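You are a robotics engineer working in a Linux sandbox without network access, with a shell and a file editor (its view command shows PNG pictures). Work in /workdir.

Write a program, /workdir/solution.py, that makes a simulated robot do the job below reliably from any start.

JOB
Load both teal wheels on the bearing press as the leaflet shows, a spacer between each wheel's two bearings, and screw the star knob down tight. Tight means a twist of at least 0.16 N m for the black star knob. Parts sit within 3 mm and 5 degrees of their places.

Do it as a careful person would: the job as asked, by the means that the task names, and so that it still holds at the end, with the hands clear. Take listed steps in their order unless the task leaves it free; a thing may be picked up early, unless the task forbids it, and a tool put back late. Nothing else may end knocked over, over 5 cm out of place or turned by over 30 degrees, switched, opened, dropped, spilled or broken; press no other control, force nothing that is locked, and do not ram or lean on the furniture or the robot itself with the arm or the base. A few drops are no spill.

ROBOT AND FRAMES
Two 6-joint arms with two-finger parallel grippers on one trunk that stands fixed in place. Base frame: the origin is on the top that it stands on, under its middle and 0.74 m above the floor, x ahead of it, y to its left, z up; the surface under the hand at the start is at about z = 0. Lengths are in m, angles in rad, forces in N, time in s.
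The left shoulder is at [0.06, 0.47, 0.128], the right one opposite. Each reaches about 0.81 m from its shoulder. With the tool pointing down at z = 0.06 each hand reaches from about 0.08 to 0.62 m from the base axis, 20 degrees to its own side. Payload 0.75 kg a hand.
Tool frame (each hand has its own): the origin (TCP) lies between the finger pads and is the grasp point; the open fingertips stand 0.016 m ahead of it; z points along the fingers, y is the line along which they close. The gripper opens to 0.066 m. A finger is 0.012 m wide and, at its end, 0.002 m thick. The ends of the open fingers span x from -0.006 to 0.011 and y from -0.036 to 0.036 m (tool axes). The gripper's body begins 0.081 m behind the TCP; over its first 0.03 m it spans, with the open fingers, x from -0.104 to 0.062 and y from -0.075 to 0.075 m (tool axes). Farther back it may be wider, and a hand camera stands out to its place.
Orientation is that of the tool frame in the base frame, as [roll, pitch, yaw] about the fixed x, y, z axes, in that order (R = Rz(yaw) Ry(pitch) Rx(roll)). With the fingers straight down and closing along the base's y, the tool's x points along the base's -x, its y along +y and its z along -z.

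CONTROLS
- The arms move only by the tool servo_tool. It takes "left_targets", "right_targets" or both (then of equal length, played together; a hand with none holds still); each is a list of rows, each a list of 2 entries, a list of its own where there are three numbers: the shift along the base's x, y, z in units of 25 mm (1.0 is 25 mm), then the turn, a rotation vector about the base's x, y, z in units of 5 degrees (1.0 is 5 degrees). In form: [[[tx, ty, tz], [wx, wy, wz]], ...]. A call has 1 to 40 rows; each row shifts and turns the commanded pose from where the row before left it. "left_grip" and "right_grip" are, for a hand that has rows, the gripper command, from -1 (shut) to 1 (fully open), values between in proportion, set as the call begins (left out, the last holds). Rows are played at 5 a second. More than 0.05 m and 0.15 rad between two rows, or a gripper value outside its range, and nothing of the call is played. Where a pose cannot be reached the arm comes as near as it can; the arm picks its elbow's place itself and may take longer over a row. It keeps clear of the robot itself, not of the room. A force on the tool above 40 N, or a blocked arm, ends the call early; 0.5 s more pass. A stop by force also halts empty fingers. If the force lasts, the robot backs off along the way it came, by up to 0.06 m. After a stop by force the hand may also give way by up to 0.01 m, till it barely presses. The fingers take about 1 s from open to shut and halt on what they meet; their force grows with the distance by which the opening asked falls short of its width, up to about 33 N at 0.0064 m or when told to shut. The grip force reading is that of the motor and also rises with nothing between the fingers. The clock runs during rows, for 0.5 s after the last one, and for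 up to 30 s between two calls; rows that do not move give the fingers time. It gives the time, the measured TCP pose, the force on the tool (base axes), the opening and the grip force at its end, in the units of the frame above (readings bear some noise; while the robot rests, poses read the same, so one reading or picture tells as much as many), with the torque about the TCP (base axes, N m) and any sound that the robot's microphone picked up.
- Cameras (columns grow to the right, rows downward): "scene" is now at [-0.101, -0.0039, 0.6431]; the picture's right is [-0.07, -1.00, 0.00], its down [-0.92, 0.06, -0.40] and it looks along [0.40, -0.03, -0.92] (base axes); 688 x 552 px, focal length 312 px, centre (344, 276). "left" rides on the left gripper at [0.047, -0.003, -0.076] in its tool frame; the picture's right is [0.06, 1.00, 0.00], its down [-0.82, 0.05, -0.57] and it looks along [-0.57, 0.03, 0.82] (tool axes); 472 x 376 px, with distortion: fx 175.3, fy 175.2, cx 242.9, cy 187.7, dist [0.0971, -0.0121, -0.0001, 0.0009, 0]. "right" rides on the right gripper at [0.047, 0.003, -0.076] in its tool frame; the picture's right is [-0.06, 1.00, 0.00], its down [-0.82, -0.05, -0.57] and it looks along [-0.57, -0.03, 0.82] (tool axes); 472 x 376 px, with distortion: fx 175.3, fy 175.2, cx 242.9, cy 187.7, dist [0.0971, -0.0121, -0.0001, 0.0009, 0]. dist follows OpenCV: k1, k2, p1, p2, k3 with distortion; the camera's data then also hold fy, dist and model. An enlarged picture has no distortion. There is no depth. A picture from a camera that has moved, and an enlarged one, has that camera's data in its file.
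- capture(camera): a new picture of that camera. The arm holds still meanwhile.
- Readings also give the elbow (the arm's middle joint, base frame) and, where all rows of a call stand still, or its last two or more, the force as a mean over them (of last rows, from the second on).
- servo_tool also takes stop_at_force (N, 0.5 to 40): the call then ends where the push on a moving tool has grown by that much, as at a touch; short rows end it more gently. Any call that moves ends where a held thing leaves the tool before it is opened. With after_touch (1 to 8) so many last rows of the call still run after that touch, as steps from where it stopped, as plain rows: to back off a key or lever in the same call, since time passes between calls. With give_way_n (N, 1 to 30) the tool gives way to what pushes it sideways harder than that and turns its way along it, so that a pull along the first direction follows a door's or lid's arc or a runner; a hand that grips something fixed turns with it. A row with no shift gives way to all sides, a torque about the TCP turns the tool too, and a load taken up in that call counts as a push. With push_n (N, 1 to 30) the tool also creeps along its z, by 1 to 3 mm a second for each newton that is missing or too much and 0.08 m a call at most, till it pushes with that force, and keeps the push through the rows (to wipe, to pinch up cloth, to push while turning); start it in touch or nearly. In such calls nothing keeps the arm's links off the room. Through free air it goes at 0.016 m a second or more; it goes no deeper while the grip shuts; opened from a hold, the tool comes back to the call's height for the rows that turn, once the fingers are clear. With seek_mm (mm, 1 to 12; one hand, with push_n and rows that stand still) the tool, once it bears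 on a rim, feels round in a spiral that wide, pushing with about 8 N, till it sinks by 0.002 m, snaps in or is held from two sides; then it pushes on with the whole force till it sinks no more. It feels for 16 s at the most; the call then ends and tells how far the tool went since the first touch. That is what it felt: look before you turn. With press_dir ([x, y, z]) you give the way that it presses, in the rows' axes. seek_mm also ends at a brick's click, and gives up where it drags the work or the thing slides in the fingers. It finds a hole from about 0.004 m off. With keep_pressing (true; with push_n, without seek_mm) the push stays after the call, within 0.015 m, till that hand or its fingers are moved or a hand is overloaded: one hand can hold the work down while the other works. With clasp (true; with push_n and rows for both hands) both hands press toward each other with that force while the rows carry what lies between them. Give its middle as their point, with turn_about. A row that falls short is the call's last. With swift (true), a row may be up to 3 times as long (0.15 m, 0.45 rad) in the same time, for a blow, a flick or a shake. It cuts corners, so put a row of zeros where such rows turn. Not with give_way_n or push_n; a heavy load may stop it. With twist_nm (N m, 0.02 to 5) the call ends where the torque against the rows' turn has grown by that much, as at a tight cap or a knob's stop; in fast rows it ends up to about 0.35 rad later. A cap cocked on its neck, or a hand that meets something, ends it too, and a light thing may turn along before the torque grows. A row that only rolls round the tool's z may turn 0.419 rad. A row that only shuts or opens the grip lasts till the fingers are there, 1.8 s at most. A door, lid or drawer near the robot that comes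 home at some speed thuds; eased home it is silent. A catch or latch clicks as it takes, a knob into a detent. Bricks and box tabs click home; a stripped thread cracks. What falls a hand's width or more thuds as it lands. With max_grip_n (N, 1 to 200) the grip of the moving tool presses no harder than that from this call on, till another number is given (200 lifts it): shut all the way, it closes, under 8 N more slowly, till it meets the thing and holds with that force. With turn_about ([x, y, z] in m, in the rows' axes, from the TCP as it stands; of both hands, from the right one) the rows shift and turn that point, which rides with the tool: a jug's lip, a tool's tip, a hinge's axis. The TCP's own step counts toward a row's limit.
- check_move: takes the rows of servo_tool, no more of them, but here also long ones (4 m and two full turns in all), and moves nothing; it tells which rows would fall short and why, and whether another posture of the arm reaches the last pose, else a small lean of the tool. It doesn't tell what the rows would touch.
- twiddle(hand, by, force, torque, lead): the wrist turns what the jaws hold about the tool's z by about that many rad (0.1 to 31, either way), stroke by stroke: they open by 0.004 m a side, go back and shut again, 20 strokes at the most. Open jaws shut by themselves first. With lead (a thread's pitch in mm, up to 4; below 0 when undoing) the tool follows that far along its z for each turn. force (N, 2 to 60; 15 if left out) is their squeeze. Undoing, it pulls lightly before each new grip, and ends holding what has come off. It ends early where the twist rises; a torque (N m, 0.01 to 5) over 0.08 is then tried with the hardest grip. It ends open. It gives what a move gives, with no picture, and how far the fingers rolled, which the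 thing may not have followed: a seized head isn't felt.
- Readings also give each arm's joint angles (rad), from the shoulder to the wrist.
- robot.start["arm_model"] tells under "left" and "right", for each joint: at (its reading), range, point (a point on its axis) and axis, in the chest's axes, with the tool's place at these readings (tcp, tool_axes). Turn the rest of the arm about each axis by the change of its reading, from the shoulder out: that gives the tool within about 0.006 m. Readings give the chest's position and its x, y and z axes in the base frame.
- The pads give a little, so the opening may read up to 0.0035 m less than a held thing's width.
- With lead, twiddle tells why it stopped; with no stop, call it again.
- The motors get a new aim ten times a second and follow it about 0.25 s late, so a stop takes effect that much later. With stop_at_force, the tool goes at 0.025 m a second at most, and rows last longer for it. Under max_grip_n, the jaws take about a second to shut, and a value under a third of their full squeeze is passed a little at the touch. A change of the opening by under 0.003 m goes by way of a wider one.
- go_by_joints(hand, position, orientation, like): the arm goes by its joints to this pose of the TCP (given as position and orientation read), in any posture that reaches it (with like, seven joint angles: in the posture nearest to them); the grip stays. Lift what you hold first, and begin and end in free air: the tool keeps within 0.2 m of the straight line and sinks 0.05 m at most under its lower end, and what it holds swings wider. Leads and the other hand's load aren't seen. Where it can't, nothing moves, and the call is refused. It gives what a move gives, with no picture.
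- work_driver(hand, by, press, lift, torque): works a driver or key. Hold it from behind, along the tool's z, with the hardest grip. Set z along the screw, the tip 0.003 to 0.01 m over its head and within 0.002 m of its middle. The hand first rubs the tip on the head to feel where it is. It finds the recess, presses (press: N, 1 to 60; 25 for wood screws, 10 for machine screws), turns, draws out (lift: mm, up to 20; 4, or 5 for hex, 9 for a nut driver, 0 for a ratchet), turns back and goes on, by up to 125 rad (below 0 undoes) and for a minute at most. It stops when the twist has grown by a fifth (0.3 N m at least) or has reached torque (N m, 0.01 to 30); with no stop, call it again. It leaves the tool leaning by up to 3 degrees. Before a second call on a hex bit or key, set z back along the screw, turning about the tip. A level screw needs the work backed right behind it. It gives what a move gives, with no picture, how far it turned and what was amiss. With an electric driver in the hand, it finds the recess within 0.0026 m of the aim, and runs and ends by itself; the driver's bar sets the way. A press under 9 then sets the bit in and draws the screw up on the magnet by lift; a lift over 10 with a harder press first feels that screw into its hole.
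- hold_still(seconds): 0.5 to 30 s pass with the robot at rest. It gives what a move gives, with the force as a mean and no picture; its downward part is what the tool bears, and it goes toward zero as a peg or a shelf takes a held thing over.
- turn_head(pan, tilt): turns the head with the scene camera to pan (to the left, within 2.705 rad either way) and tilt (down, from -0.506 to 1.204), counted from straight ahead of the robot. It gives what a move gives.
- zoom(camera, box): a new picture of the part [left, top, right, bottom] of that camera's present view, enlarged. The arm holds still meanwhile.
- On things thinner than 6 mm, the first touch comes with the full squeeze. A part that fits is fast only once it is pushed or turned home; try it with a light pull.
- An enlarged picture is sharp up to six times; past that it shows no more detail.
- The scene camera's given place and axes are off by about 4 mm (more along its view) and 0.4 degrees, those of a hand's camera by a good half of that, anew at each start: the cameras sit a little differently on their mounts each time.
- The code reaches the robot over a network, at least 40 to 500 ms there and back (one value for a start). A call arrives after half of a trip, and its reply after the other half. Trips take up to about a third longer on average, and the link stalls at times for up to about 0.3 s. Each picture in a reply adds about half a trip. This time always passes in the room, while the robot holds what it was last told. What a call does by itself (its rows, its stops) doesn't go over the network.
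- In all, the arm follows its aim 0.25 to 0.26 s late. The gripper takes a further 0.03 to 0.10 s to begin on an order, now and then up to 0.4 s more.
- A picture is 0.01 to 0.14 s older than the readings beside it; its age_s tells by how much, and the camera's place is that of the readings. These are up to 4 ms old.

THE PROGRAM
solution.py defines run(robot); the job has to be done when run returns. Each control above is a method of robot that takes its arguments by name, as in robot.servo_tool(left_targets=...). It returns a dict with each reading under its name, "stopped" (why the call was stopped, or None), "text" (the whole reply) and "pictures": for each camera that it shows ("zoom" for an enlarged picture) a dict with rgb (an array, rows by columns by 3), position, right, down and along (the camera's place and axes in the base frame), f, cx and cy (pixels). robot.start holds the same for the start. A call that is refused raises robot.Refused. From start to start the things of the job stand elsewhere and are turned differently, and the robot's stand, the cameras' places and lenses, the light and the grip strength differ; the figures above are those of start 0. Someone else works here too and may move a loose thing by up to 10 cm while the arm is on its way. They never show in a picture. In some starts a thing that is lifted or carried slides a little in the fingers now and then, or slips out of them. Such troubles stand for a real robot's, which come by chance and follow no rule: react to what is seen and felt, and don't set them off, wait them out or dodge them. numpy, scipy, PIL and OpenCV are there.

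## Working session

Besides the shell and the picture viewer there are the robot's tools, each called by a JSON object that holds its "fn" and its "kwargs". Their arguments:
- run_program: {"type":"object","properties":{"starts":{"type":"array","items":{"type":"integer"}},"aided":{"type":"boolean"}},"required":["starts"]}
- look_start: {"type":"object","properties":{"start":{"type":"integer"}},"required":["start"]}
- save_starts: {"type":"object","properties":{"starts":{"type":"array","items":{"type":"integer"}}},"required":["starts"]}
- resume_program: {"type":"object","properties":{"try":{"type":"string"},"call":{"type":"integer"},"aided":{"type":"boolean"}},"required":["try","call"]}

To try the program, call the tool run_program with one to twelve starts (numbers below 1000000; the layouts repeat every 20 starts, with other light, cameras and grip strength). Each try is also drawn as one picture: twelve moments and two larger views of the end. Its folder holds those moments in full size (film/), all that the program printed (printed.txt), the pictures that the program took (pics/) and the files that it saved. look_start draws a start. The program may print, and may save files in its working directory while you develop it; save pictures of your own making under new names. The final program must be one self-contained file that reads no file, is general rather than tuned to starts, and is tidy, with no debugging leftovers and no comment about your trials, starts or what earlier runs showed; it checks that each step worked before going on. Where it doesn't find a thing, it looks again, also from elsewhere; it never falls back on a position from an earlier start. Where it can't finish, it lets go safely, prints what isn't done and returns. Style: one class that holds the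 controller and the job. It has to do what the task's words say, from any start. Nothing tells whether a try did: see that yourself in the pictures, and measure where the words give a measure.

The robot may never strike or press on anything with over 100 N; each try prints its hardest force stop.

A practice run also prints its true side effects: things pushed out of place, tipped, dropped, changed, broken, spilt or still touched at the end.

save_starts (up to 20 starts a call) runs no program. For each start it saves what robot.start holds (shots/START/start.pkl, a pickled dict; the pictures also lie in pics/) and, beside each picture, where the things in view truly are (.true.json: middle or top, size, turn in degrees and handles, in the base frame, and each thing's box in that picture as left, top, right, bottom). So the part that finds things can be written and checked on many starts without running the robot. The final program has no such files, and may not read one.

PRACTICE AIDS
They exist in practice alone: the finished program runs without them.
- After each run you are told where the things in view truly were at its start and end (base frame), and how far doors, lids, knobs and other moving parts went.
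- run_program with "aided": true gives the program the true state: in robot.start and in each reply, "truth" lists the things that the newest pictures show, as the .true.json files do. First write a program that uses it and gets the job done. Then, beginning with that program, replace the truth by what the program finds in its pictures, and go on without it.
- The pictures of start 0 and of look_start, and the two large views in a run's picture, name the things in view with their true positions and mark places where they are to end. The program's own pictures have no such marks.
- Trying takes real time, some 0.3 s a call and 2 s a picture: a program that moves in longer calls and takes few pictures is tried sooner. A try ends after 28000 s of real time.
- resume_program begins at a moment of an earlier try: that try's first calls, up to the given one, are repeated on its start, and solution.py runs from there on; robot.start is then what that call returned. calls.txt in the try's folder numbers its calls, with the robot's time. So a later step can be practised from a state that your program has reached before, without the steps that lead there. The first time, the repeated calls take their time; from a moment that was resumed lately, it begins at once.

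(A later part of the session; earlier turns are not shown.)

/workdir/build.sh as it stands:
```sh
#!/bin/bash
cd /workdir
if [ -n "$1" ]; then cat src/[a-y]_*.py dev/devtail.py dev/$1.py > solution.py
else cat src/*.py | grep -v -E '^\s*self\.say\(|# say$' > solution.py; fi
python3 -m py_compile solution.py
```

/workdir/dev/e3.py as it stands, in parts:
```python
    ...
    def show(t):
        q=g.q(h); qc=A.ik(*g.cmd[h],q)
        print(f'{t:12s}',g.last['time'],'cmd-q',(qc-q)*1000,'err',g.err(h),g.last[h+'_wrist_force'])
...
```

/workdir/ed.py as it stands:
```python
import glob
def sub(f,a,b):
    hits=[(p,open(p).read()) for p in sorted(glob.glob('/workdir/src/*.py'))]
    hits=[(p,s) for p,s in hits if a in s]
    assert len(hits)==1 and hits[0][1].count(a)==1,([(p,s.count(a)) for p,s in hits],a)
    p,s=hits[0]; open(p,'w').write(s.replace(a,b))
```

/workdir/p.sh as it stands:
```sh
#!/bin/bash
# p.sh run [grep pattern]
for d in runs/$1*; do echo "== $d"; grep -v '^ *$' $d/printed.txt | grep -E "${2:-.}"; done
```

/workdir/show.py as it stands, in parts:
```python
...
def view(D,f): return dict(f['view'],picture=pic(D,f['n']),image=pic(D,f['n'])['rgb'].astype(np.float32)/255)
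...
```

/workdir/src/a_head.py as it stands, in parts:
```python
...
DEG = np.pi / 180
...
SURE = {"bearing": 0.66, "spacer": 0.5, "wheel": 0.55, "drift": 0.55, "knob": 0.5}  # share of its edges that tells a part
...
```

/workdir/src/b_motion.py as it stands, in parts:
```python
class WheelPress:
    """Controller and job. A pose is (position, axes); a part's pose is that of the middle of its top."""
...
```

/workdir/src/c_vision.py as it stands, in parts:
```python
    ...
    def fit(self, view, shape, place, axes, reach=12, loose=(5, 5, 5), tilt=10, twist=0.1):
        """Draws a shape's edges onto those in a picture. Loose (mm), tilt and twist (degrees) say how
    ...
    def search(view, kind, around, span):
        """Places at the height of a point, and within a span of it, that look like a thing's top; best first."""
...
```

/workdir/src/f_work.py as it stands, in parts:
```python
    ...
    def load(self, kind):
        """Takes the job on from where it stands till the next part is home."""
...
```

```bash
cd /workdir && ./p.sh 041 'TROUBLE|SET DOWN|FOUND|entered [-0-4]\.|end/face|knob on rod|seek| rod \[.*\] \[|STOP.*(held|40)|proud|release at .* [12]$' | cut -c1-160; ./p.sh 041 'stroke' | awk '/==/{print}/stroke/{printf "%s ", $(NF-1)}END{print ""}'; ./p.sh 041 'on rod [bsdw]' | cut -c1-100
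```

```text
== runs/041_start218
[21 40s] left rod [239.69 -12.48 131.18] [ 1.18  0.13 -1.38]
[30 59s] right rod [245.27 -15.91 127.47] [ 2.73  1.34 -2.15]
[363 591s] TROUBLE the knob doesn't show where it should be
[387 634s] TROUBLE the knob doesn't show where it should be
[415 684s] SET DOWN [ 185. -270.   28.] lean 27
  [446] STOP servo_tool stopped in row 5 (right hand): it sank and bears again, or is held fro
[446 748s] seek [ 3.6  0.4 -3.6] sunk 1.3 found at [  3.58   1.81 -14.72]
[456 776s] knob on rod [ 1.33  0.42 15.  ] 0.61
[456 776s]   end/face 0.15915711 0.22363083
[521 970s] knob on rod [1.08 0.38 8.09] 0.62
[521 970s]   end/face 0.80632144 0.2467708
== runs/041_start220
[21 48s] left rod [255.52 -10.43 129.46] [-1.41 -2.   -0.61]
[29 66s] right rod [247.48 -15.89 132.69] [-0.98  0.5  -1.57]
[129 264s] release at -1.5 1
[420 843s] seek [ 1.8  1.3 -2.6] sunk 5.4 found at [  2.94  -0.58 -10.59]
[430 874s] knob on rod [ 1.11  0.72 13.06] 0.63
[430 874s]   end/face 0.14297287 0.1607253
[492 1082s] knob on rod [1.06 0.86 6.37] 0.69
[492 1082s]   end/face 0.3689995 0.15887408
== runs/041_start221
[21 47s] left rod [242.44  -9.18 131.98] [-4.39  6.93  3.69]
[29 67s] right rod [231.01  -2.63 129.99] [-2.45 -0.29  0.91]
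[162 335s] release at 7.4 1
[399 813s] release at 1.7 1
[441 910s] seek [ 0.8  1.1 -1.8] sunk 3.2 found at [  2.41  -1.58 -12.82]
[451 942s] knob on rod [ 0.59  2.17 14.63] 0.72
[451 942s]   end/face 0.115763314 0.15188001
[516 1163s] knob on rod [0.71 2.1  8.69] 0.70
[516 1163s]   end/face 0.44740295 0.1836795
== runs/041_start223
[21 42s] left rod [242.95 -27.41 134.96] [2.94 0.26 0.6 ]
[29 59s] right rod [245.73 -16.71 125.93] [-1.12 -0.42 -1.11]
[123 228s] release at 1.2 1
[375 680s] seek [ 0.6  0.5 -0.8] sunk 0.4 found at [  1.18   0.67 -15.6 ]
[385 710s] knob on rod [ 0.54 -0.03 16.56] 0.66
[385 710s]   end/face 0.12314423 0.16630508
[446 910s] knob on rod [0.14 0.03 9.94] 0.67
[446 910s]   end/face 0.3040222 0.14810298
== runs/041_start227
[21 40s] left rod [288.49 -24.72 131.86] [ 3.3   1.72 -0.59]
[29 56s] right rod [294.26 -12.25 129.62] [ 0.61  0.46 -2.87]
  [400] STOP servo_tool stopped in row 5 (right hand): it sank and bears again, or is held fro
[400 693s] seek [ 2.1 -2.1 -5.7] sunk 2.9 found at [  0.84   2.66 -13.07]
[410 721s] knob on rod [ 1.5  -1.86 15.8 ] 0.67
[410 721s]   end/face 0.08373082 0.18366449
[490 947s] knob on rod [ 1.76 -2.09  9.84] 0.65
[490 947s]   end/face 0.41347265 0.17561989
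== runs/041_start218
0.04 0.07 0.06 0.09 0.07 0.08 0.04 0.34 == runs/041_start220
0.0 0.03 0.06 0.03 0.06 0.07 0.07 0.33 == runs/041_start221
0.05 0.06 0.07 0.05 0.05 0.04 0.01 0.32 == runs/041_start223
0.03 0.02 0.06 0.06 0.08 0.05 0.03 0.33 == runs/041_start227
0.04 0.06 0.05 -0.01 0.03 0.08 0.07 0.31 
== runs/041_start218
[60 110s] on rod bearing [ 0.33 -0.09 -0.38] 0.80 ray 0.3
[96 175s] on rod spacer [-1.27  1.24  4.87] 0.62 ray -1.4
[131 230s] on rod wheel [ 0.4   0.36 -2.35] 0.94 ray -0.4
[161 282s] on rod bearing [-0.61  0.14  0.36] 0.81 ray -1.5
[189 327s] on rod drift [-0.25  0.5   0.45] 0.61 ray -1.2
[222 378s] on rod bearing [-0.19 -0.06 -0.83] 0.80 ray -1.4
[248 418s] on rod spacer [-1.1  -1.12  4.05] 0.70 ray -0.7
[287 474s] on rod wheel [ 0.09  0.18 -1.74] 0.95 ray -1.9
[318 518s] on rod bearing [-0.47  0.31 -0.24] 0.80 ray -1.8
[350 569s] on rod drift [-0.02 -0.09 -1.32] 0.75 ray -1.5
== runs/041_start220
[57 120s] on rod bearing [-0.68 -0.23  0.94] 0.80 ray -1.5
[92 193s] on rod spacer [-1.36  1.29  4.76] 0.62 ray -2.0
[135 273s] on rod wheel [-0.25 -0.28 -1.44] 0.97 ray -2.7
[164 331s] on rod bearing [-0.32  0.15  6.05] 0.82 ray 4.9
[178 362s] on rod bearing [-0.4   0.5   0.39] 0.81 ray -1.8
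[217 448s] on rod drift [-0.75 -0.5   0.57] 0.60 ray -2.3
[244 497s] on rod bearing [-0.51 -0.49  0.4 ] 0.80 ray -1.7
[280 563s] on rod spacer [-1.51 -1.48  5.02] 0.66 ray -1.1
[324 641s] on rod wheel [-0.14  0.02 -1.91] 0.98 ray -2.2
[355 695s] on rod bearing [-0.22  0.19 -0.23] 0.81 ray -1.1
[394 777s] on rod drift [-0.52  0.48 -0.7 ] 0.69 ray -2.6
== runs/041_start221
[55 121s] on rod bearing [-1.34 -0.61  1.82] 0.80 ray -3.5
[81 173s] on rod spacer [-2.02 -1.91  6.79] 0.64 ray -3.6
[125 252s] on rod wheel [-0.75 -0.58 -0.69] 0.95 ray -4.2
[168 343s] on rod bearing [-0.36 -0.61  1.12] 0.80 ray 1.8
[210 427s] on rod drift [-0.94  0.3   3.03] 0.64 ray 0.2
[244 497s] on rod bearing [-0.99 -0.78  1.22] 0.80 ray -2.8
[278 564s] on rod spacer [-1.47  1.11  5.48] 0.66 ray 0.1
[325 664s] on rod wheel [-0.26  0.19 -1.05] 0.97 ray -2.0
[363 735s] on rod bearing [-0.37  0.09  0.35] 0.80 ray -0.6
[405 821s] on rod drift [-0.96 -0.9   0.74] 0.76 ray -2.6
== runs/041_start223
[63 121s] on rod bearing [-0.9  -0.76  2.32] 0.82 ray -2.4
[94 176s] on rod spacer [-2.32 -2.29  8.56] 0.70 ray -3.7
[130 237s] on rod wheel [-0.65 -0.8   0.17] 0.95 ray -3.6
[160 292s] on rod bearing [-1.27  0.76  1.81] 0.80 ray -3.4
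[194 363s] on rod drift [-1.2  -1.18  2.4 ] 0.63 ray -3.3
[224 412s] on rod bearing [-0.94 -0.69  1.73] 0.81 ray -2.1
[256 465s] on rod spacer [-1.6   1.26  3.55] 0.62 ray -2.6
[290 519s] on rod wheel [-0.42  0.55 -0.44] 0.98 ray -2.5
[316 558s] on rod bearing [-0.67  0.7   1.02] 0.80 ray -1.8
[350 619s] on rod drift [-0.75  1.    0.96] 0.69 ray -2.3
== runs/041_start227
[64 116s] on rod bearing [-0.91 -0.81  2.13] 0.80 ray -2.6
[94 166s] on rod spacer [-2.   -1.72  7.38] 0.68 ray -2.6
[134 242s] on rod wheel [-0.62 -0.68 -0.62] 0.95 ray -3.9
[166 295s] on rod bearing [-0.99 -0.81  1.94] 0.80 ray -2.7
[206 364s] on rod drift [-1.37  0.15  1.47] 0.57 ray -2.4
[239 414s] on rod bearing [-1.24  0.35  1.35] 0.80 ray -2.4
[268 458s] on rod spacer [-1.56  1.06  3.27] 0.60 ray -2.4
[309 532s] on rod wheel [-0.54  0.34 -0.85] 0.93 ray -2.8
[339 576s] on rod bearing [-1.03  0.53  0.94] 0.81 ray -2.3
[374 635s] on rod drift [-0.52  0.02  0.07] 0.58 ray -1.0
```

```bash
cd /workdir && ./p.sh 041_start218 | sed -n '/^\[350 /,/^\[446 /p' | cut -c1-170; cat mk.py; python3 - <<'E'
import pickle
D=pickle.load(open('/workdir/runs/041_start218/log.pkl','rb'))
print([(i,n) for i,(n,k,r) in enumerate(D['log']) if 350<i<415 and n=='zoom'])
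for f in D['fits']:
    if 355<f['n']<390 and f['shape']=='knob' if isinstance(f['shape'],str) else False: print(f['n'],f['guess'][0].round(4),f['out'][0].round(4),round(f['out'][2],2))
E
```

```text
[350 569s] on rod drift [-0.02 -0.09 -1.32] 0.75 ray -1.5
[350 569s] --- knob right [ 267.65 -314.8    32.  ] tilt [-4.34 12.52]
[355 577s]   examine knob [ 267.36 -312.78   27.9 ] tilt [-1.69  9.39] 0.72
[360 586s]   examine knob [ 268.21 -311.53   27.65] tilt [-2.75  4.5 ] 0.67
[361 586s]   az 278 False
Step 11: the knob doesn't show where it should be.
[363 591s] TROUBLE the knob doesn't show where it should be
[372 596s] survey [238.83 -14.48  42.5 ] kn[ 267 -314]
[372 596s] --- knob right [ 267.49 -314.65   32.  ] tilt [-4.18 12.37]
[376 609s]   examine knob [ 267.45 -312.8    27.67] tilt [-0.95  9.48] 0.68
[383 627s]   examine knob [ 268.43 -313.57   29.18] tilt [ 6.31 25.04] 0.75
[384 627s]   az 96 False
Step 11: the knob doesn't show where it should be.
[387 634s] TROUBLE the knob doesn't show where it should be
[398 649s] survey [238.83 -14.5   42.5 ] kn[ 267 -314]
[398 649s] --- knob right [ 267.54 -314.68   32.  ] tilt [-4.21 12.43]
[404 669s]   examine knob [ 266.9  -310.57   31.86] tilt [-0.33  9.31] 0.65
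[405 669s]   az 157 False
[410 678s]   down [-1.24  1.76  1.05]
[413 682s] held [-0.99 -0.08 -3.11] [1.62 0.25] 35.2
[415 684s] SET DOWN [ 185. -270.   28.] lean 27
  [420] STOP servo_tool stopped in row 10 (right hand): the force on the tool changed by as mu
[422 704s] --- knob right [ 185. -270.   28.] tilt [-0. -0.]
[426 709s]   examine knob [ 177.77 -269.91   28.77] tilt [-1.88 -2.83] 0.66
[427 709s]   az 2 False
[434 720s]   down [-0.61  1.24 -0.58]
[437 724s] held [1.42 0.07 0.45] [ 2.72 -0.22] 35.3
[442 733s]   tip [-0.9  1.8] 0.54
  [446] STOP servo_tool stopped in row 5 (right hand): it sank and bears again, or is held fro
[446 748s] seek [ 3.6  0.4 -3.6] sunk 1.3 found at [  3.58   1.81 -14.72]
"""mk.py cols width run:call[r] ..."""
exec(open('/workdir/show.py').read().split('if __name__')[0])
C={}; ims=[]
for a in sys.argv[3:]:
    run,ns=a.split(':')
    if run not in C: C[run]=load(run)
    for n in ns.split(','): ims.append(tile(C[run],max(i for i,l in enumerate(C[run]['log']) if i<=int(n.rstrip('r')) and l[2].get('pictures')),int(sys.argv[2]),not n.endswith('r')))
sheet(ims,int(sys.argv[1]))
[(355, 'zoom'), (360, 'zoom'), (363, 'zoom'), (367, 'zoom'), (368, 'zoom'), (369, 'zoom'), (370, 'zoom'), (371, 'zoom'), (372, 'zoom'), (376, 'zoom'), (383, 'zoom'), (387, 'zoom'), (393, 'zoom'), (394, 'zoom'), (395, 'zoom'), (396, 'zoom'), (397, 'zoom'), (398, 'zoom'), (404, 'zoom'), (407, 'zoom'), (409, 'zoom'), (413, 'zoom')]
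360 [ 0.2683 -0.3119  0.0288] [ 0.2682 -0.3115  0.0277] 0.67
363 [ 0.2682 -0.3115  0.0277] [ 0.2689 -0.3129  0.0286] 0.32
363 [ 0.2682 -0.3115  0.0277] [ 0.2689 -0.3129  0.0286] 0.32
367 [ 0.2575 -0.3061  0.0491] [ 0.2565 -0.3051  0.0507] 0.99
376 [ 0.2674 -0.3131  0.0272] [ 0.2675 -0.313   0.0278] 0.62
383 [ 0.2685 -0.3127  0.0311] [ 0.2685 -0.3127  0.0311] 0.65
387 [ 0.2684 -0.3136  0.0292] [ 0.2706 -0.3128  0.0325] 0.29
387 [ 0.2698 -0.3171  0.0292] [ 0.2708 -0.312   0.0331] 0.3
```

```bash
cd /workdir && python3 mk.py 4 400 041_start218:355,360,363,363r,383,387,404,407
```

```text
(no output)
```

View /workdir/m.png

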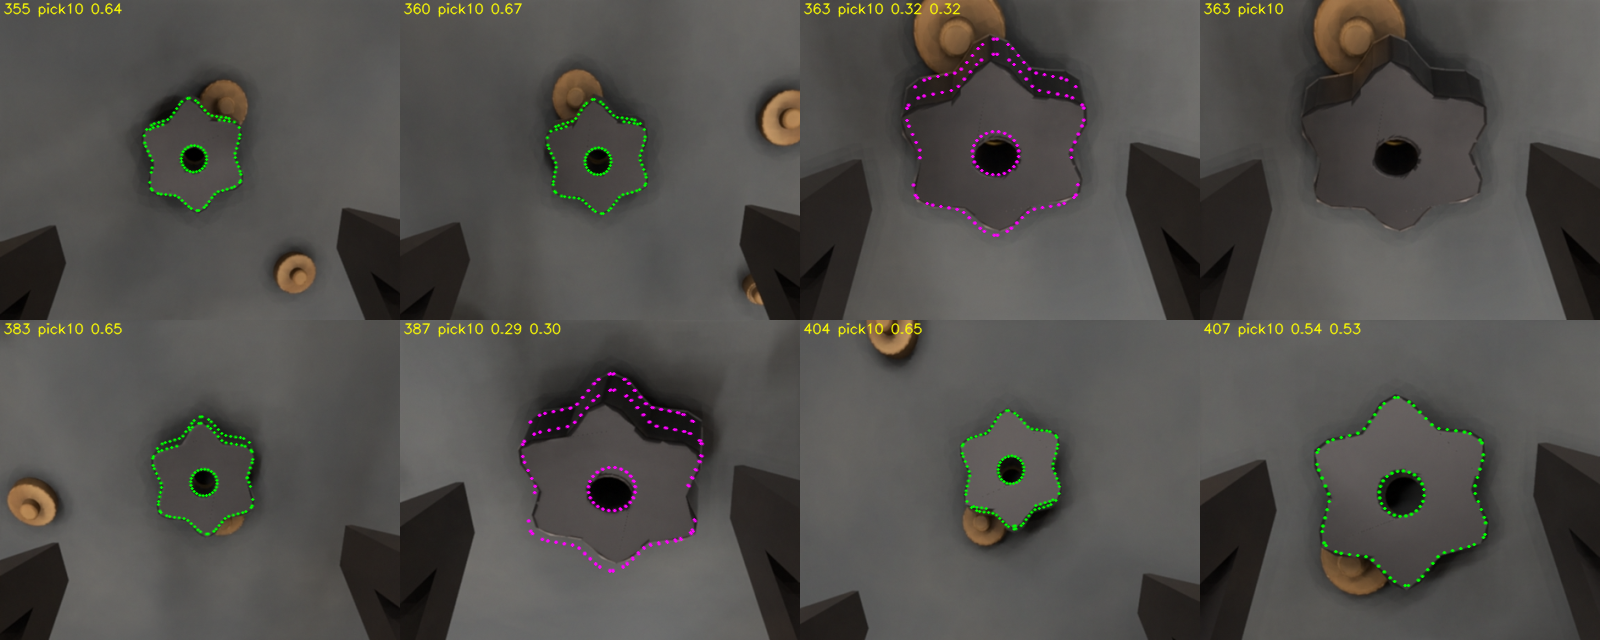

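```bash
cd /workdir && cat > t34.py <<'E'
exec(open('/workdir/show.py').read().split('if __name__')[0])
np.set_printoptions(precision=1,suppress=True,linewidth=200)
g=WheelPress.__new__(WheelPress)
for run in sys.argv[1:]:
    D=load(run); print(run)
    gain=pickle.loads(D['end'])['gain']; seen=set()
    for f in D['fits']:
        if isinstance(f['shape'],str) and f['shape']=='knob' and f['k'].get('reach')==25 and f['n'] not in seen and f['tag']!='x':
            seen.add(f['n'])
            if f['k'].get('tilt')==2: continue
            v=view(D,f); v['image']=v['image']*gain[D['log'][f['n']][1]['camera']]
            o=[]
            for tilt in (f['k']['tilt'],6,12):
                try:
                    st=[f['guess'][0]]+[p for p,_ in g.search(v,'hole',f['guess'][0],0.008)[:1]]
                    p,A,s=max((g.fit(v,'knob',q,f['guess'][1],reach=25,tilt=tilt,twist=f['k']['twist']) for q in st),key=lambda x:x[2])
                    o.append('%s %s %.2f'%((p-f['guess'][0])*1000,A[:2,2]/DEG,s))
                except Exception as e: o.append(str(e))
            print(f['n'],f['tag'],f['k']['tilt'],' | '.join(o))
E
python3 t34.py 041_start218 041_start220 041_start221 041_start227 040_start217 040_start216 040_start212
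```

```text
041_start218
363 pick10 1 [ 0.7 -1.4  1. ] [-0.5  0.8] 0.33 | [ 0.7 -1.2  2.4] [-2.7 11.7] 0.58 | [ 0.7 -1.2  2.5] [-2.7 11.8] 0.56
387 pick10 1 [2.4 1.5 4. ] [ 5.8 24.7] 0.30 | [1.9 0.4 4.1] [-2.2 10.2] 0.58 | [1.9 0.4 4.2] [-2.5 10.1] 0.60
407 pick10 1 [ 2.5 -1.4 -1.2] [-0.   9.4] 0.54 | [ 2.6 -1.4 -1.1] [ 2.3 10.7] 0.56 | [ 2.6 -1.4 -1.2] [ 2.4 10.9] 0.56
409 pick10 1 [ 0.1 -0.3  0.2] [-0.1  9.2] 0.45 | [ 0.1 -0.3  0. ] [ 1.2 10.3] 0.44 | [ 0.1 -0.3  0. ] [ 1.3 10.6] 0.46
413 pick10 4 [ 2.2 -0.3  3.7] [-0.2 10.4] 0.51 | [ 2.2 -0.3  3.7] [-0.3 10.3] 0.52 | [ 2.2 -0.3  3.7] [-0.5 10.3] 0.52
429 pick10 1 [ 2.7 -1.   2.1] [0.6 0.2] 0.56 | [ 2.2 -1.   0.7] [ 4.6 -0.9] 0.58 | [ 1.3 -1.1 -1.5] [ 8.4 -1.7] 0.52
431 pick10 1 [-0.7 -0.1 -1.1] [ 1.1 -0.4] 0.47 | [-0.7 -0.1 -1.2] [ 3.8 -1.6] 0.54 | [-0.7 -0.1 -1.2] [ 3.9 -1.6] 0.55
433 pick10 1 [ 0.5 -0.   1.1] [ 1.7 -0.4] 0.56 | [ 0.3 -0.   0.3] [ 4.  -0.4] 0.55 | [ 0.3 -0.   0.3] [ 4.1 -0.6] 0.54
437 pick10 4 [ 1.4 -0.  -1. ] [3.5 1. ] 0.54 | [ 1.4 -0.  -1.1] [3.5 1. ] 0.54 | [ 1.4 -0.  -1.1] [3.5 1. ] 0.54
444 knob 4 [-0.1 -0.  -0.1] [2.7 1.1] 0.51 | [-0.1 -0.  -0.1] [2.7 1.1] 0.51 | [-0.1 -0.  -0.1] [2.7 1.1] 0.51
041_start220
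403 pick10 1 [-1.1 -0.   0.1] [-1.2  0.4] 0.50 | [-1.1 -0.   0.5] [-2.4  1.1] 0.57 | [-1.1 -0.   0.5] [-2.4  1.1] 0.56
405 pick10 1 [ 0.  -0.  -0.3] [-0.9  0.2] 0.49 | [ 0.1 -0.2  0.5] [-2.6  0.3] 0.46 | [ 0.1 -0.2  0.5] [-2.6  0.3] 0.46
409 pick10 4 [-0.4 -0.   1.8] [-2.3  1.6] 0.51 | [-0.4 -0.1  1.8] [-2.3  1.6] 0.52 | [-0.4 -0.1  1.8] [-2.4  1.6] 0.52
418 knob 4 [ 0.   0.1 -0.8] [ 0.8 -0.8] 0.57 | [ 0.   0.1 -0.8] [ 0.9 -0.8] 0.57 | [ 0.   0.1 -0.8] [ 0.9 -0.7] 0.57
041_start221
413 pick10 1 [-2.1  0.4 -0.5] [-1.9  0.3] 0.54 | [-1.8  0.2  0.6] [-3.7  2.4] 0.55 | [-1.8  0.2  0.6] [-3.7  2.5] 0.56
416 pick10 1 [-0.3  0.3 -0.7] [-0.6 -0.1] 0.44 | [0.1 0.1 1. ] [-3.6  3.3] 0.50 | [0.1 0.  1.1] [-3.9  3.2] 0.52
420 pick10 4 [-0.3  0.1  2.8] [-3.2  3.1] 0.54 | [-0.3  0.   2.8] [-3.3  3.1] 0.54 | [-0.5  0.1  2.4] [-2.8  2.7] 0.49
427 knob 4 [ 0.  0. -1.] [-0.2 -0.6] 0.60 | [ 0.  -0.  -1.1] [-0.2 -0.5] 0.58 | [ 0.  -0.  -1.1] [-0.2 -0.4] 0.58
429 knob 4 [-0.  0.  0.] [-0.6 -0.4] 0.57 | [-0.  0.  0.] [-0.6 -0.4] 0.57 | [-0.  0.  0.] [-0.6 -0.4] 0.57
434 knob 4 [0.1 0.1 0.2] [-0.8 -0.9] 0.58 | [0.1 0.1 0.2] [-0.8 -0.9] 0.58 | [0.1 0.1 0.2] [-0.8 -0.9] 0.58
439 knob 4 [ 0.  -0.1 -0.2] [-0.4 -0.5] 0.58 | [-0.  -0.1 -0.2] [-0.4 -0.5] 0.59 | [ 0.  -0.1 -0.2] [-0.4 -0.5] 0.58
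041_start227
382 pick10 1 [ 0.2 -0.9 -0.1] [-0.7 -0.5] 0.50 | [ 0.2 -1.   0. ] [-1.2 -0.7] 0.51 | [ 0.3 -1.   0.1] [-1.1 -0.9] 0.50
386 pick10 4 [ 2.4 -1.5  0.7] [ 2.7 -1.8] 0.59 | [ 2.4 -1.5  0.6] [ 2.7 -1.8] 0.58 | [ 2.4 -1.5  0.6] [ 2.7 -1.9] 0.58
396 knob 4 [-0.1  0.   0. ] [2.8 0.5] 0.55 | [-0.1  0.   0. ] [2.8 0.5] 0.55 | [-0.1  0.   0. ] [2.8 0.5] 0.55
398 knob 4 [-0.  0.  0.] [2.8 0.5] 0.58 | [-0. -0.  0.] [2.8 0.5] 0.58 | [-0.  0.  0.] [2.8 0.5] 0.58
040_start217
503 pick10 1 [-1.3  0.  -4.1] [  7.9 -13.6] 0.59 | [-1.2 -0.1 -3.8] [  9.7 -16.9] 0.67 | [-1.2 -0.1 -3.7] [ 10.  -16.9] 0.63
507 pick10 4 [ 0.1 -0.6  1.1] [  8.4 -10.9] 0.53 | [ 0.1 -0.6  1.1] [  8.3 -10.7] 0.51 | [ 0.1 -0.6  1.1] [  8.1 -10.7] 0.53
526 pick10 1 [ 0.2 -0.1 -1.7] [ 0.6 -0.5] 0.69 | [ 0.2 -0.1 -1.7] [ 0.8 -0.5] 0.68 | [ 0.2 -0.1 -1.7] [ 0.8 -0.5] 0.68
530 pick10 4 [ 0.5 -0.6 -0.5] [ 0.9 -3.5] 0.55 | [ 0.5 -0.6 -0.5] [ 0.8 -3.6] 0.57 | [ 0.5 -0.6 -0.5] [ 0.8 -3.6] 0.57
541 knob 4 [-0.2  0.1 -0.2] [-0.1 -1.2] 0.51 | [-0.3  0.1 -0.2] [-0.4 -1.1] 0.51 | [-0.4  0.4  0.1] [-0.8  1.4] 0.52
040_start216
407 pick10 1 [-1.6 -0.4  0.7] [-1.6 -0. ] 0.50 | [-1.4 -0.4  1.5] [-3.7  1.3] 0.49 | [-1.4 -0.4  1.6] [-3.8  1.3] 0.50
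410 pick10 1 [0.  0.1 0.4] [-1.5 -0.2] 0.50 | [ 0.1 -0.1  1.2] [-3.7  0.1] 0.45 | [ 0.1 -0.1  1.2] [-3.8  0.1] 0.45
414 pick10 4 [-0.3 -0.2  1.5] [-2.8  1. ] 0.53 | [-0.3 -0.2  1.5] [-2.8  1. ] 0.51 | [-0.3 -0.2  1.5] [-2.9  1. ] 0.51
424 knob 4 [-0.   0.5 -0.4] [0.4 1.3] 0.57 | [-0.   0.5 -0.4] [0.4 1.3] 0.57 | [-0.   0.5 -0.4] [0.4 1.4] 0.57
427 knob 4 [0. 0. 0.] [0.3 0.9] 0.57 | [0. 0. 0.] [0.3 0.9] 0.57 | [0. 0. 0.] [0.3 0.9] 0.57
040_start212
387 pick10 1 [ 0.4 -2.7  0.5] [-1.1 -0.7] 0.51 | [ 0.5 -2.8  0.9] [-2.1 -1.5] 0.55 | [ 0.5 -2.8  0.9] [-2.2 -1.5] 0.54
390 pick10 1 [ 0.   0.1 -0.1] [-1.1 -0.4] 0.41 | [ 0.2 -0.1  0.7] [-2.7 -1.6] 0.48 | [ 0.2 -0.1  0.7] [-2.7 -1.6] 0.48
394 pick10 4 [ 1.1 -1.1  0.8] [-1.3 -3.6] 0.45 | [ 1.1 -1.1  0.8] [-1.3 -3.7] 0.46 | [ 1.1 -1.2  0.8] [-1.4 -3.7] 0.45
404 knob 4 [-0.4  0.3 -0.2] [0.2 1.5] 0.57 | [-0.4  0.3 -0.2] [0.1 1.6] 0.57 | [-0.4  0.3 -0.2] [0.  1.6] 0.57
```

```bash
cd /workdir && cat > t35.py <<'E'
import pickle,glob,collections,numpy as np,sys
S=collections.defaultdict(list)
for run in sorted(sum((glob.glob('runs/%s*'%a) for a in sys.argv[1:]),[])):
    try: D=pickle.load(open(run+'/log.pkl','rb'))
    except Exception: continue
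    best={}
    for f in D['fits']:
        if isinstance(f['shape'],str) and f['k']!='tip' and f['k'].get('reach')==25:
            key=(f['n'],f['shape'],f['k'].get('tilt'),f['k'].get('twist')); best[key]=max(best.get(key,0),f['out'][2])
    for (n,k,t,w),s in best.items(): S[k,t,w].append((round(float(s),2),run[5:],n))
for k,v in sorted(S.items()):
    v.sort(); print(k,len(v),'median',v[len(v)//2][0],v[:6])
E
python3 t35.py 038 039 040 041
```

```text
('bearing', 0.5, 5) 313 median 0.86 [(0.15, '039_start213', 1119), (0.2, '038_start201', 463), (0.21, '039_start213', 72), (0.24, '039_start213', 952), (0.26, '038_start201', 446), (0.27, '039_start213', 89)]
('bearing', 1, 3) 141 median 1.0 [(0.89, '041_start227', 321), (0.92, '038_start201', 420), (0.94, '038_start201', 155), (0.94, '041_start227', 217), (0.98, '040_start213', 39), (0.99, '038_start201', 488)]
('drift', 1, 3) 79 median 0.85 [(0.0, '038_start201', 220), (0.67, '041_start227', 351), (0.69, '041_start220', 197), (0.71, '038_start201', 549), (0.73, '040_start212', 358), (0.74, '038_start201', 192)]
('drift', 4, 5) 110 median 0.65 [(0.05, '040_start217', 402), (0.51, '040_start217', 477), (0.52, '038_start204', 192), (0.52, '038_start204', 201), (0.52, '038_start204', 204), (0.54, '038_start201', 271)]
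('knob', 1, 3) 51 median 0.5 [(0.3, '041_start218', 387), (0.32, '041_start218', 363), (0.41, '039_start216', 532), (0.41, '040_start212', 390), (0.42, '039_start212', 424), (0.44, '038_start204', 453)]
('knob', 2, 5) 91 median 0.6 [(0.5, '041_start218', 491), (0.55, '040_start212', 445), (0.55, '041_start220', 458), (0.55, '041_start220', 464), (0.55, '041_start220', 478), (0.55, '041_start221', 473)]
('knob', 4, 5) 66 median 0.54 [(0.12, '039_start214', 414), (0.17, '039_start216', 485), (0.23, '039_start216', 468), (0.24, '039_start216', 424), (0.25, '039_start216', 502), (0.26, '039_start216', 406)]
('spacer', 0.5, 5) 166 median 0.53 [(0.16, '039_start213', 264), (0.19, '039_start213', 279), (0.39, '038_start211', 73), (0.4, '038_start204', 84), (0.41, '038_start201', 339), (0.41, '038_start201', 346)]
('spacer', 1, 3) 69 median 0.6 [(0.4, '038_start209', 93), (0.44, '038_start209', 95), (0.44, '039_start214', 83), (0.44, '041_start223', 233), (0.44, '041_start227', 247), (0.44, '041_start227', 250)]
('wheel', 1, 3) 66 median 0.78 [(0.68, '040_start216', 145), (0.71, '038_start201', 373), (0.72, '038_start211', 385), (0.75, '038_start201', 370), (0.75, '038_start208', 108), (0.76, '038_start201', 377)]
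('wheel', 4, 5) 121 median 0.67 [(0.58, '039_start215', 130), (0.6, '039_start213', 694), (0.6, '039_start213', 703), (0.6, '040_start213', 127), (0.6, '040_start213', 130), (0.6, '040_start213', 133)]
```

```bash
cd /workdir && sed -i 's/v\[:6\]/[x for x in v if x[0]<0.6][:22]/' t35.py && python3 t35.py 03[3-9] 040 041 | grep -E "bearing', 0.5|spacer"
```

```text
('bearing', 0.5, 5) 491 median 0.88 [(0.1, '033_start1', 214), (0.15, '039_start213', 1119), (0.2, '038_start201', 463), (0.21, '039_start213', 72), (0.24, '039_start213', 952), (0.26, '038_start201', 446), (0.27, '039_start213', 89), (0.27, '039_start213', 1233), (0.35, '033_start14', 92), (0.5, '039_start213', 948), (0.52, '039_start213', 929), (0.52, '039_start213', 950), (0.54, '039_start213', 920), (0.55, '039_start213', 909), (0.55, '039_start213', 915), (0.55, '039_start213', 945), (0.56, '039_start213', 1101), (0.57, '039_start213', 147), (0.57, '039_start213', 924), (0.57, '039_start213', 927)]
('spacer', 0.5, 5) 273 median 0.53 [(0.1, '036_start199', 156), (0.16, '039_start213', 264), (0.19, '039_start213', 279), (0.38, '035_start162', 154), (0.39, '035_start170', 99), (0.39, '037_start7', 439), (0.39, '038_start211', 73), (0.4, '035_start170', 97), (0.4, '036_start199', 194), (0.4, '038_start204', 84), (0.41, '038_start201', 339), (0.41, '038_start201', 346), (0.42, '033_start1', 485), (0.42, '033_start17', 123), (0.42, '036_start183', 425), (0.42, '039_start215', 264), (0.42, '040_start216', 73), (0.42, '040_start217', 112), (0.42, '041_start220', 79), (0.44, '033_start1', 495), (0.44, '033_start17', 121), (0.44, '036_start186', 381)]
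('spacer', 1, 3) 164 median 0.6 [(0.0, '036_start199', 130), (0.4, '037_start7', 336), (0.4, '037_start7', 339), (0.4, '038_start209', 93), (0.41, '035_start162', 150), (0.41, '037_start7', 331), (0.42, '033_start1', 481), (0.44, '033_start1', 479), (0.44, '036_start199', 107), (0.44, '038_start209', 95), (0.44, '039_start214', 83), (0.44, '041_start223', 233), (0.44, '041_start227', 247), (0.44, '041_start227', 250), (0.45, '035_start165', 224), (0.45, '035_start170', 72), (0.45, '038_start211', 69), (0.46, '033_start17', 80), (0.46, '038_start201', 325), (0.46, '041_start221', 256), (0.47, '033_start14', 212), (0.47, '033_start17', 108)]
```

```bash
cd /workdir && cat > patch43.py <<'E'
from ed import sub
sub('','''        if share < 0.35:
''','''        if share < 0.6 * SURE[kind]:
''')
sub('','''thing["axes"], span, tilt=1, twist=3)[0]''','''thing["axes"], span, tilt=6 if kind == "knob" else 1, twist=3)[0]''')
E
python3 patch43.py && ./build.sh x8 && cat dev/x12.py
```

```text
P_DROP=0.6
def experiment(g):
    rng=np.random.default_rng(int(g.state['left_position'][0]*1e4)+SEED)
    plan={i:int(rng.choice([1,2,2,3,3,3,4,5,6])) for i in range(11) if rng.random()<P_DROP}
    st={'n':None}
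    play,fetch=Dev.play,Dev.fetch
    def f(s,kind):
        fetch(s,kind); st['n']=plan.pop(s.loaded,None)
    def p(s,hand,path,heights=(),gap=None,**o):
        if st['n'] is not None and hand==s.hand:
            st['n']-=1
            if st['n']<=0:
                st['n']=None
                k=len(path)//3
                if k: play(s,hand,path[:k],heights[:k])
                play(s,hand,path[k:k+3],heights[k:k+3],0.066); s.grip(hand,0)
                s.say('DROP',ORDER[s.loaded],s.pose(hand)[0]*1000)
                return False
        return play(s,hand,path,heights,gap,**o)
    Dev.play,Dev.fetch=p,f
    g.work(); g.say('END',g.loaded)
SEED=0
```

{"fn": "run_program", "kwargs": {"starts": [222,225,226,230,239]}}

```text
start 222: the program ran to its end; ended at 1063 s after 516 calls; force stops 0; side effects: none; picture: runs/042_start222/film.png
truly, at the start (base frame, m): bearing press middle [0.317, 0.037, 0.071], turned -131.0 degrees; blue sealed bearing middle [0.256, 0.16, 0.026], turned -90.0 degrees; bearing spacer middle [0.256, 0.28, 0.027], turned -90.0 degrees; teal stunt wheel middle [0.381, 0.24, 0.042], turned -90.0 degrees; blue sealed bearing middle [0.256, 0.22, 0.026], turned -90.0 degrees; red press drift middle [0.16, 0.267, 0.007], turned 42.0 degrees; blue sealed bearing middle [0.256, -0.1, 0.026], turned -90.0 degrees; bearing spacer middle [0.256, -0.22, 0.027], turned -90.0 degrees; teal stunt wheel middle [0.381, -0.18, 0.042], turned -90.0 degrees; blue sealed bearing middle [0.256, -0.16, 0.026], turned -90.0 degrees; red press drift middle [0.277, -0.362, 0.019], turned -135.0 degrees; black star knob middle [0.331, -0.29, 0.026], turned -90.0 degrees; wheel press kit board middle [0.361, 0.03, 0.018],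 turned -90.0 degrees; wheel press leaflet middle [0.635, 0.09, 0.133], turned -90.0 degrees
truly, at the end (base frame, m): bearing press middle [0.317, 0.037, 0.071], turned -131.0 degrees; blue sealed bearing middle [0.317, 0.037, 0.062], turned -100.0 degrees; bearing spacer middle [0.317, 0.037, 0.054], turned -120.0 degrees; teal stunt wheel middle [0.317, 0.037, 0.054], turned -120.0 degrees; blue sealed bearing middle [0.317, 0.037, 0.045], turned -100.0 degrees; red press drift middle [0.317, 0.037, 0.073], turned 151.0 degrees; blue sealed bearing middle [0.317, 0.037, 0.1], turned -96.0 degrees; bearing spacer middle [0.317, 0.037, 0.092], turned -85.0 degrees; teal stunt wheel middle [0.317, 0.037, 0.092], turned -56.0 degrees; blue sealed bearing middle [0.317, 0.037, 0.083], turned -78.0 degrees; red press drift middle [0.317, 0.037, 0.111], turned -70.0 degrees; black star knob middle [0.317, 0.037, 0.127], turned -139.0 degrees; threadlock dropper middle [0.376, -0.51, 0.039], turned 90.0 degrees; grease pot middle [0.276, -0.505, 0.023], turned -100.0 degrees; lube dropper middle [0.376, 0.56, 0.039], turned 90.0 degrees; purple stunt peg middle [0.466, -0.51, 0.025], turned 90.0 degrees
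   end/face 0.40739572 0.23768745
Both wheels are loaded and the knob is tight.
[516 1063s] END 11

start 225: the program ran to its end; ended at 1169 s after 547 calls; force stops 0; side effects: none; picture: runs/042_start225/film.png
truly, at the start (base frame, m): bearing press middle [0.251, -0.02, 0.071], turned -90.0 degrees; blue sealed bearing middle [0.206, 0.11, 0.026], turned -90.0 degrees; bearing spacer middle [0.206, 0.23, 0.027], turned -90.0 degrees; teal stunt wheel middle [0.331, 0.19, 0.042], turned -90.0 degrees; blue sealed bearing middle [0.206, 0.17, 0.026], turned -90.0 degrees; red press drift middle [0.108, -0.001, 0.007], turned 120.0 degrees; blue sealed bearing middle [0.206, -0.15, 0.026], turned -90.0 degrees; bearing spacer middle [0.206, -0.27, 0.027], turned -90.0 degrees; teal stunt wheel middle [0.331, -0.23, 0.042], turned -90.0 degrees; blue sealed bearing middle [0.206, -0.21, 0.026], turned -90.0 degrees; red press drift middle [0.198, -0.413, 0.019], turned -21.0 degrees; black star knob middle [0.281, -0.34, 0.026], turned -90.0 degrees; wheel press kit board middle [0.311, -0.02, 0.018], turned -90.0 degrees; wheel press leaflet middle [0.576, -0.02, 0.133], turned -90.0 degrees; threadlock dropper middle [0.326, -0.56, 0.039], turned 90.0 degrees
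truly, at the end (base frame, m): bearing press middle [0.251, -0.019, 0.071], turned -90.0 degrees; blue sealed bearing middle [0.251, -0.019, 0.1], turned -86.0 degrees; bearing spacer middle [0.251, -0.019, 0.092], turned -95.0 degrees; teal stunt wheel middle [0.251, -0.019, 0.092], turned -131.0 degrees; blue sealed bearing middle [0.251, -0.019, 0.062], turned -92.0 degrees; red press drift middle [0.251, -0.02, 0.111], turned 64.0 degrees; blue sealed bearing middle [0.251, -0.019, 0.083], turned -92.0 degrees; teal stunt wheel middle [0.251, -0.02, 0.054], turned -48.0 degrees; blue sealed bearing middle [0.251, -0.019, 0.045], turned -71.0 degrees; red press drift middle [0.251, -0.02, 0.073], turned 122.0 degrees; black star knob middle [0.251, -0.019, 0.127], turned -20.0 degrees; lube dropper middle [0.326, 0.51, 0.039], turned 90.0 degrees; threadlock dropper middle [0.326, -0.56, 0.039], turned 90.0 degrees; teal stunt peg middle [0.416, 0.51, 0.025], turned 90.0 degrees; paste pot middle [0.226, 0.515, 0.021], turned -100.0 degrees; purple stunt peg middle [0.416, -0.56, 0.025], turned 90.0 degrees
   end/face 0.53746885 0.18255068
Both wheels are loaded and the knob is tight.
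[547 1169s] END 11

start 226: the program ran to its end; ended at 977 s after 505 calls; force stops 0; side effects: none; picture: runs/042_start226/film.png
truly, at the start (base frame, m): bearing press middle [0.237, -0.016, 0.071], turned -91.0 degrees; blue sealed bearing middle [0.195, 0.115, 0.026], turned -91.0 degrees; bearing spacer middle [0.197, 0.235, 0.027], turned -91.0 degrees; teal stunt wheel middle [0.321, 0.192, 0.042], turned -91.0 degrees; blue sealed bearing middle [0.196, 0.175, 0.026], turned -91.0 degrees; red press drift middle [0.282, 0.359, 0.019], turned -142.0 degrees; blue sealed bearing middle [0.19, -0.145, 0.026], turned -91.0 degrees; bearing spacer middle [0.187, -0.265, 0.027], turned -91.0 degrees; teal stunt wheel middle [0.313, -0.228, 0.042], turned -91.0 degrees; blue sealed bearing middle [0.189, -0.205, 0.026], turned -91.0 degrees; red press drift middle [0.131, 0.0, 0.015], turned -69.0 degrees; black star knob middle [0.261, -0.337, 0.026], turned -91.0 degrees; wheel press kit board middle [0.297, -0.017, 0.018], turned -91.0 degrees; wheel press leaflet middle [0.579, -0.021, 0.133], turned -89.0 degrees
truly, at the end (base frame, m): bearing press middle [0.237, -0.016, 0.071], turned -91.0 degrees; blue sealed bearing middle [0.237, -0.016, 0.1], turned -87.0 degrees; bearing spacer middle [0.237, -0.016, 0.092], turned -98.0 degrees; teal stunt wheel middle [0.237, -0.017, 0.092], turned -132.0 degrees; blue sealed bearing middle [0.237, -0.016, 0.062], turned -92.0 degrees; red press drift middle [0.237, -0.016, 0.073], turned 146.0 degrees; blue sealed bearing middle [0.237, -0.016, 0.083], turned -93.0 degrees; teal stunt wheel middle [0.237, -0.016, 0.054], turned -42.0 degrees; blue sealed bearing middle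 [0.237, -0.016, 0.045], turned -89.0 degrees; red press drift middle [0.237, -0.016, 0.111], turned 44.0 degrees; black star knob middle [0.237, -0.016, 0.127], turned -17.0 degrees; lube dropper middle [0.326, 0.51, 0.039], turned 90.0 degrees; teal stunt peg middle [0.416, 0.51, 0.025], turned 90.0 degrees; threadlock dropper middle [0.326, -0.56, 0.039], turned 90.0 degrees; paste pot middle [0.226, 0.515, 0.021], turned -100.0 degrees; purple stunt peg middle [0.416, -0.56, 0.025], turned 90.0 degrees
s]   end/face 0.3680556 0.17246865
Both wheels are loaded and the knob is tight.
[505 977s] END 11

start 230: the program ran to its end; ended at 1133 s after 590 calls; force stops 0; side effects: none; picture: runs/042_start230/film.png
truly, at the start (base frame, m): bearing press middle [0.301, 0.03, 0.071], turned -90.0 degrees; blue sealed bearing middle [0.256, 0.16, 0.026], turned -90.0 degrees; bearing spacer middle [0.256, 0.28, 0.027], turned -90.0 degrees; teal stunt wheel middle [0.381, 0.24, 0.042], turned -90.0 degrees; blue sealed bearing middle [0.256, 0.22, 0.026], turned -90.0 degrees; red press drift middle [0.165, 0.247, 0.007], turned -23.0 degrees; blue sealed bearing middle [0.256, -0.1, 0.026], turned -90.0 degrees; bearing spacer middle [0.256, -0.22, 0.027], turned -90.0 degrees; teal stunt wheel middle [0.381, -0.18, 0.042], turned -90.0 degrees; blue sealed bearing middle [0.256, -0.16, 0.026], turned -90.0 degrees; red press drift middle [0.16, -0.054, 0.007], turned -71.0 degrees; black star knob middle [0.331, -0.29, 0.026], turned -90.0 degrees; wheel press kit board middle [0.361, 0.03, 0.018], turned -90.0 degrees; wheel press leaflet middle [0.632, 0.018, 0.133], turned -89.0 degrees
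truly, at the end (base frame, m): bearing press middle [0.301, 0.03, 0.071], turned -90.0 degrees; blue sealed bearing middle [0.301, 0.03, 0.062], turned -92.0 degrees; bearing spacer middle [0.301, 0.03, 0.054], turned -109.0 degrees; teal stunt wheel middle [0.301, 0.03, 0.054], turned -122.0 degrees; blue sealed bearing middle [0.301, 0.03, 0.045], turned -100.0 degrees; red press drift middle [0.301, 0.03, 0.073], turned 89.0 degrees; blue sealed bearing middle [0.301, 0.03, 0.1], turned -99.0 degrees; teal stunt wheel middle [0.301, 0.03, 0.092], turned -54.0 degrees; blue sealed bearing middle [0.301, 0.03, 0.083], turned -76.0 degrees; red press drift middle [0.301, 0.03, 0.111], turned -84.0 degrees; black star knob middle [0.301, 0.03, 0.127], turned -78.0 degrees; threadlock dropper middle [0.376, -0.51, 0.039], turned 90.0 degrees; grease pot middle [0.276, -0.505, 0.023], turned -100.0 degrees; lube dropper middle [0.376, 0.56, 0.039], turned 90.0 degrees; paste pot middle [0.276, 0.565, 0.021], turned -100.0 degrees; purple stunt peg middle [0.466, -0.51, 0.025], turned 90.0 degrees
]   end/face 0.4027767 0.20825456
Both wheels are loaded and the knob is tight.
[590 1133s] END 11

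start 239: the program ran to its end; ended at 1105 s after 540 calls; force stops 0; side effects: none; picture: runs/042_start239/film.png
truly, at the start (base frame, m): bearing press middle [0.29, 0.028, 0.071], turned -90.0 degrees; blue sealed bearing middle [0.244, 0.158, 0.026], turned -90.0 degrees; bearing spacer middle [0.243, 0.278, 0.027], turned -90.0 degrees; teal stunt wheel middle [0.368, 0.238, 0.042], turned -90.0 degrees; blue sealed bearing middle [0.244, 0.218, 0.026], turned -90.0 degrees; red press drift middle [0.227, 0.434, 0.019], turned -100.0 degrees; blue sealed bearing middle [0.245, -0.102, 0.026], turned -90.0 degrees; bearing spacer middle [0.246, -0.222, 0.027], turned -90.0 degrees; teal stunt wheel middle [0.371, -0.182, 0.042], turned -90.0 degrees; blue sealed bearing middle [0.246, -0.162, 0.026], turned -90.0 degrees; red press drift middle [0.243, -0.351, 0.019], turned -127.0 degrees; black star knob middle [0.322, -0.292, 0.026], turned -90.0 degrees; wheel press kit board middle [0.35, 0.028, 0.018], turned -90.0 degrees; wheel press leaflet middle [0.626, 0.032, 0.133], turned -90.0 degrees; grease pot middle [0.276, -0.505, 0.023], turned -100.0 degrees; threadlock dropper middle [0.376, -0.51, 0.039], turned 90.0 degrees
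truly, at the end (base frame, m): bearing press middle [0.29, 0.027, 0.071], turned -90.0 degrees; blue sealed bearing middle [0.29, 0.028, 0.062], turned -108.0 degrees; bearing spacer middle [0.29, 0.028, 0.054], turned -115.0 degrees; teal stunt wheel middle [0.29, 0.027, 0.054], turned -126.0 degrees; blue sealed bearing middle [0.29, 0.027, 0.045], turned -103.0 degrees; red press drift middle [0.29, 0.027, 0.111], turned 115.0 degrees; blue sealed bearing middle [0.29, 0.027, 0.1], turned -80.0 degrees; teal stunt wheel middle [0.29, 0.027, 0.092], turned -53.0 degrees; blue sealed bearing middle [0.29, 0.027, 0.083], turned -78.0 degrees; red press drift middle [0.29, 0.027, 0.073], turned -64.0 degrees; black star knob middle [0.29, 0.027, 0.127], turned 155.0 degrees; threadlock dropper middle [0.376, -0.51, 0.039], turned 90.0 degrees; grease pot middle [0.276, -0.505, 0.023], turned -100.0 degrees; lube dropper middle [0.376, 0.56, 0.039], turned 90.0 degrees; paste pot middle [0.276, 0.565, 0.021], turned -100.0 degrees; purple stunt peg middle [0.466, -0.51, 0.025], turned 90.0 degrees
   end/face 0.30638754 0.20469023
Both wheels are loaded and the knob is tight.
[540 1105s] END 11
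```

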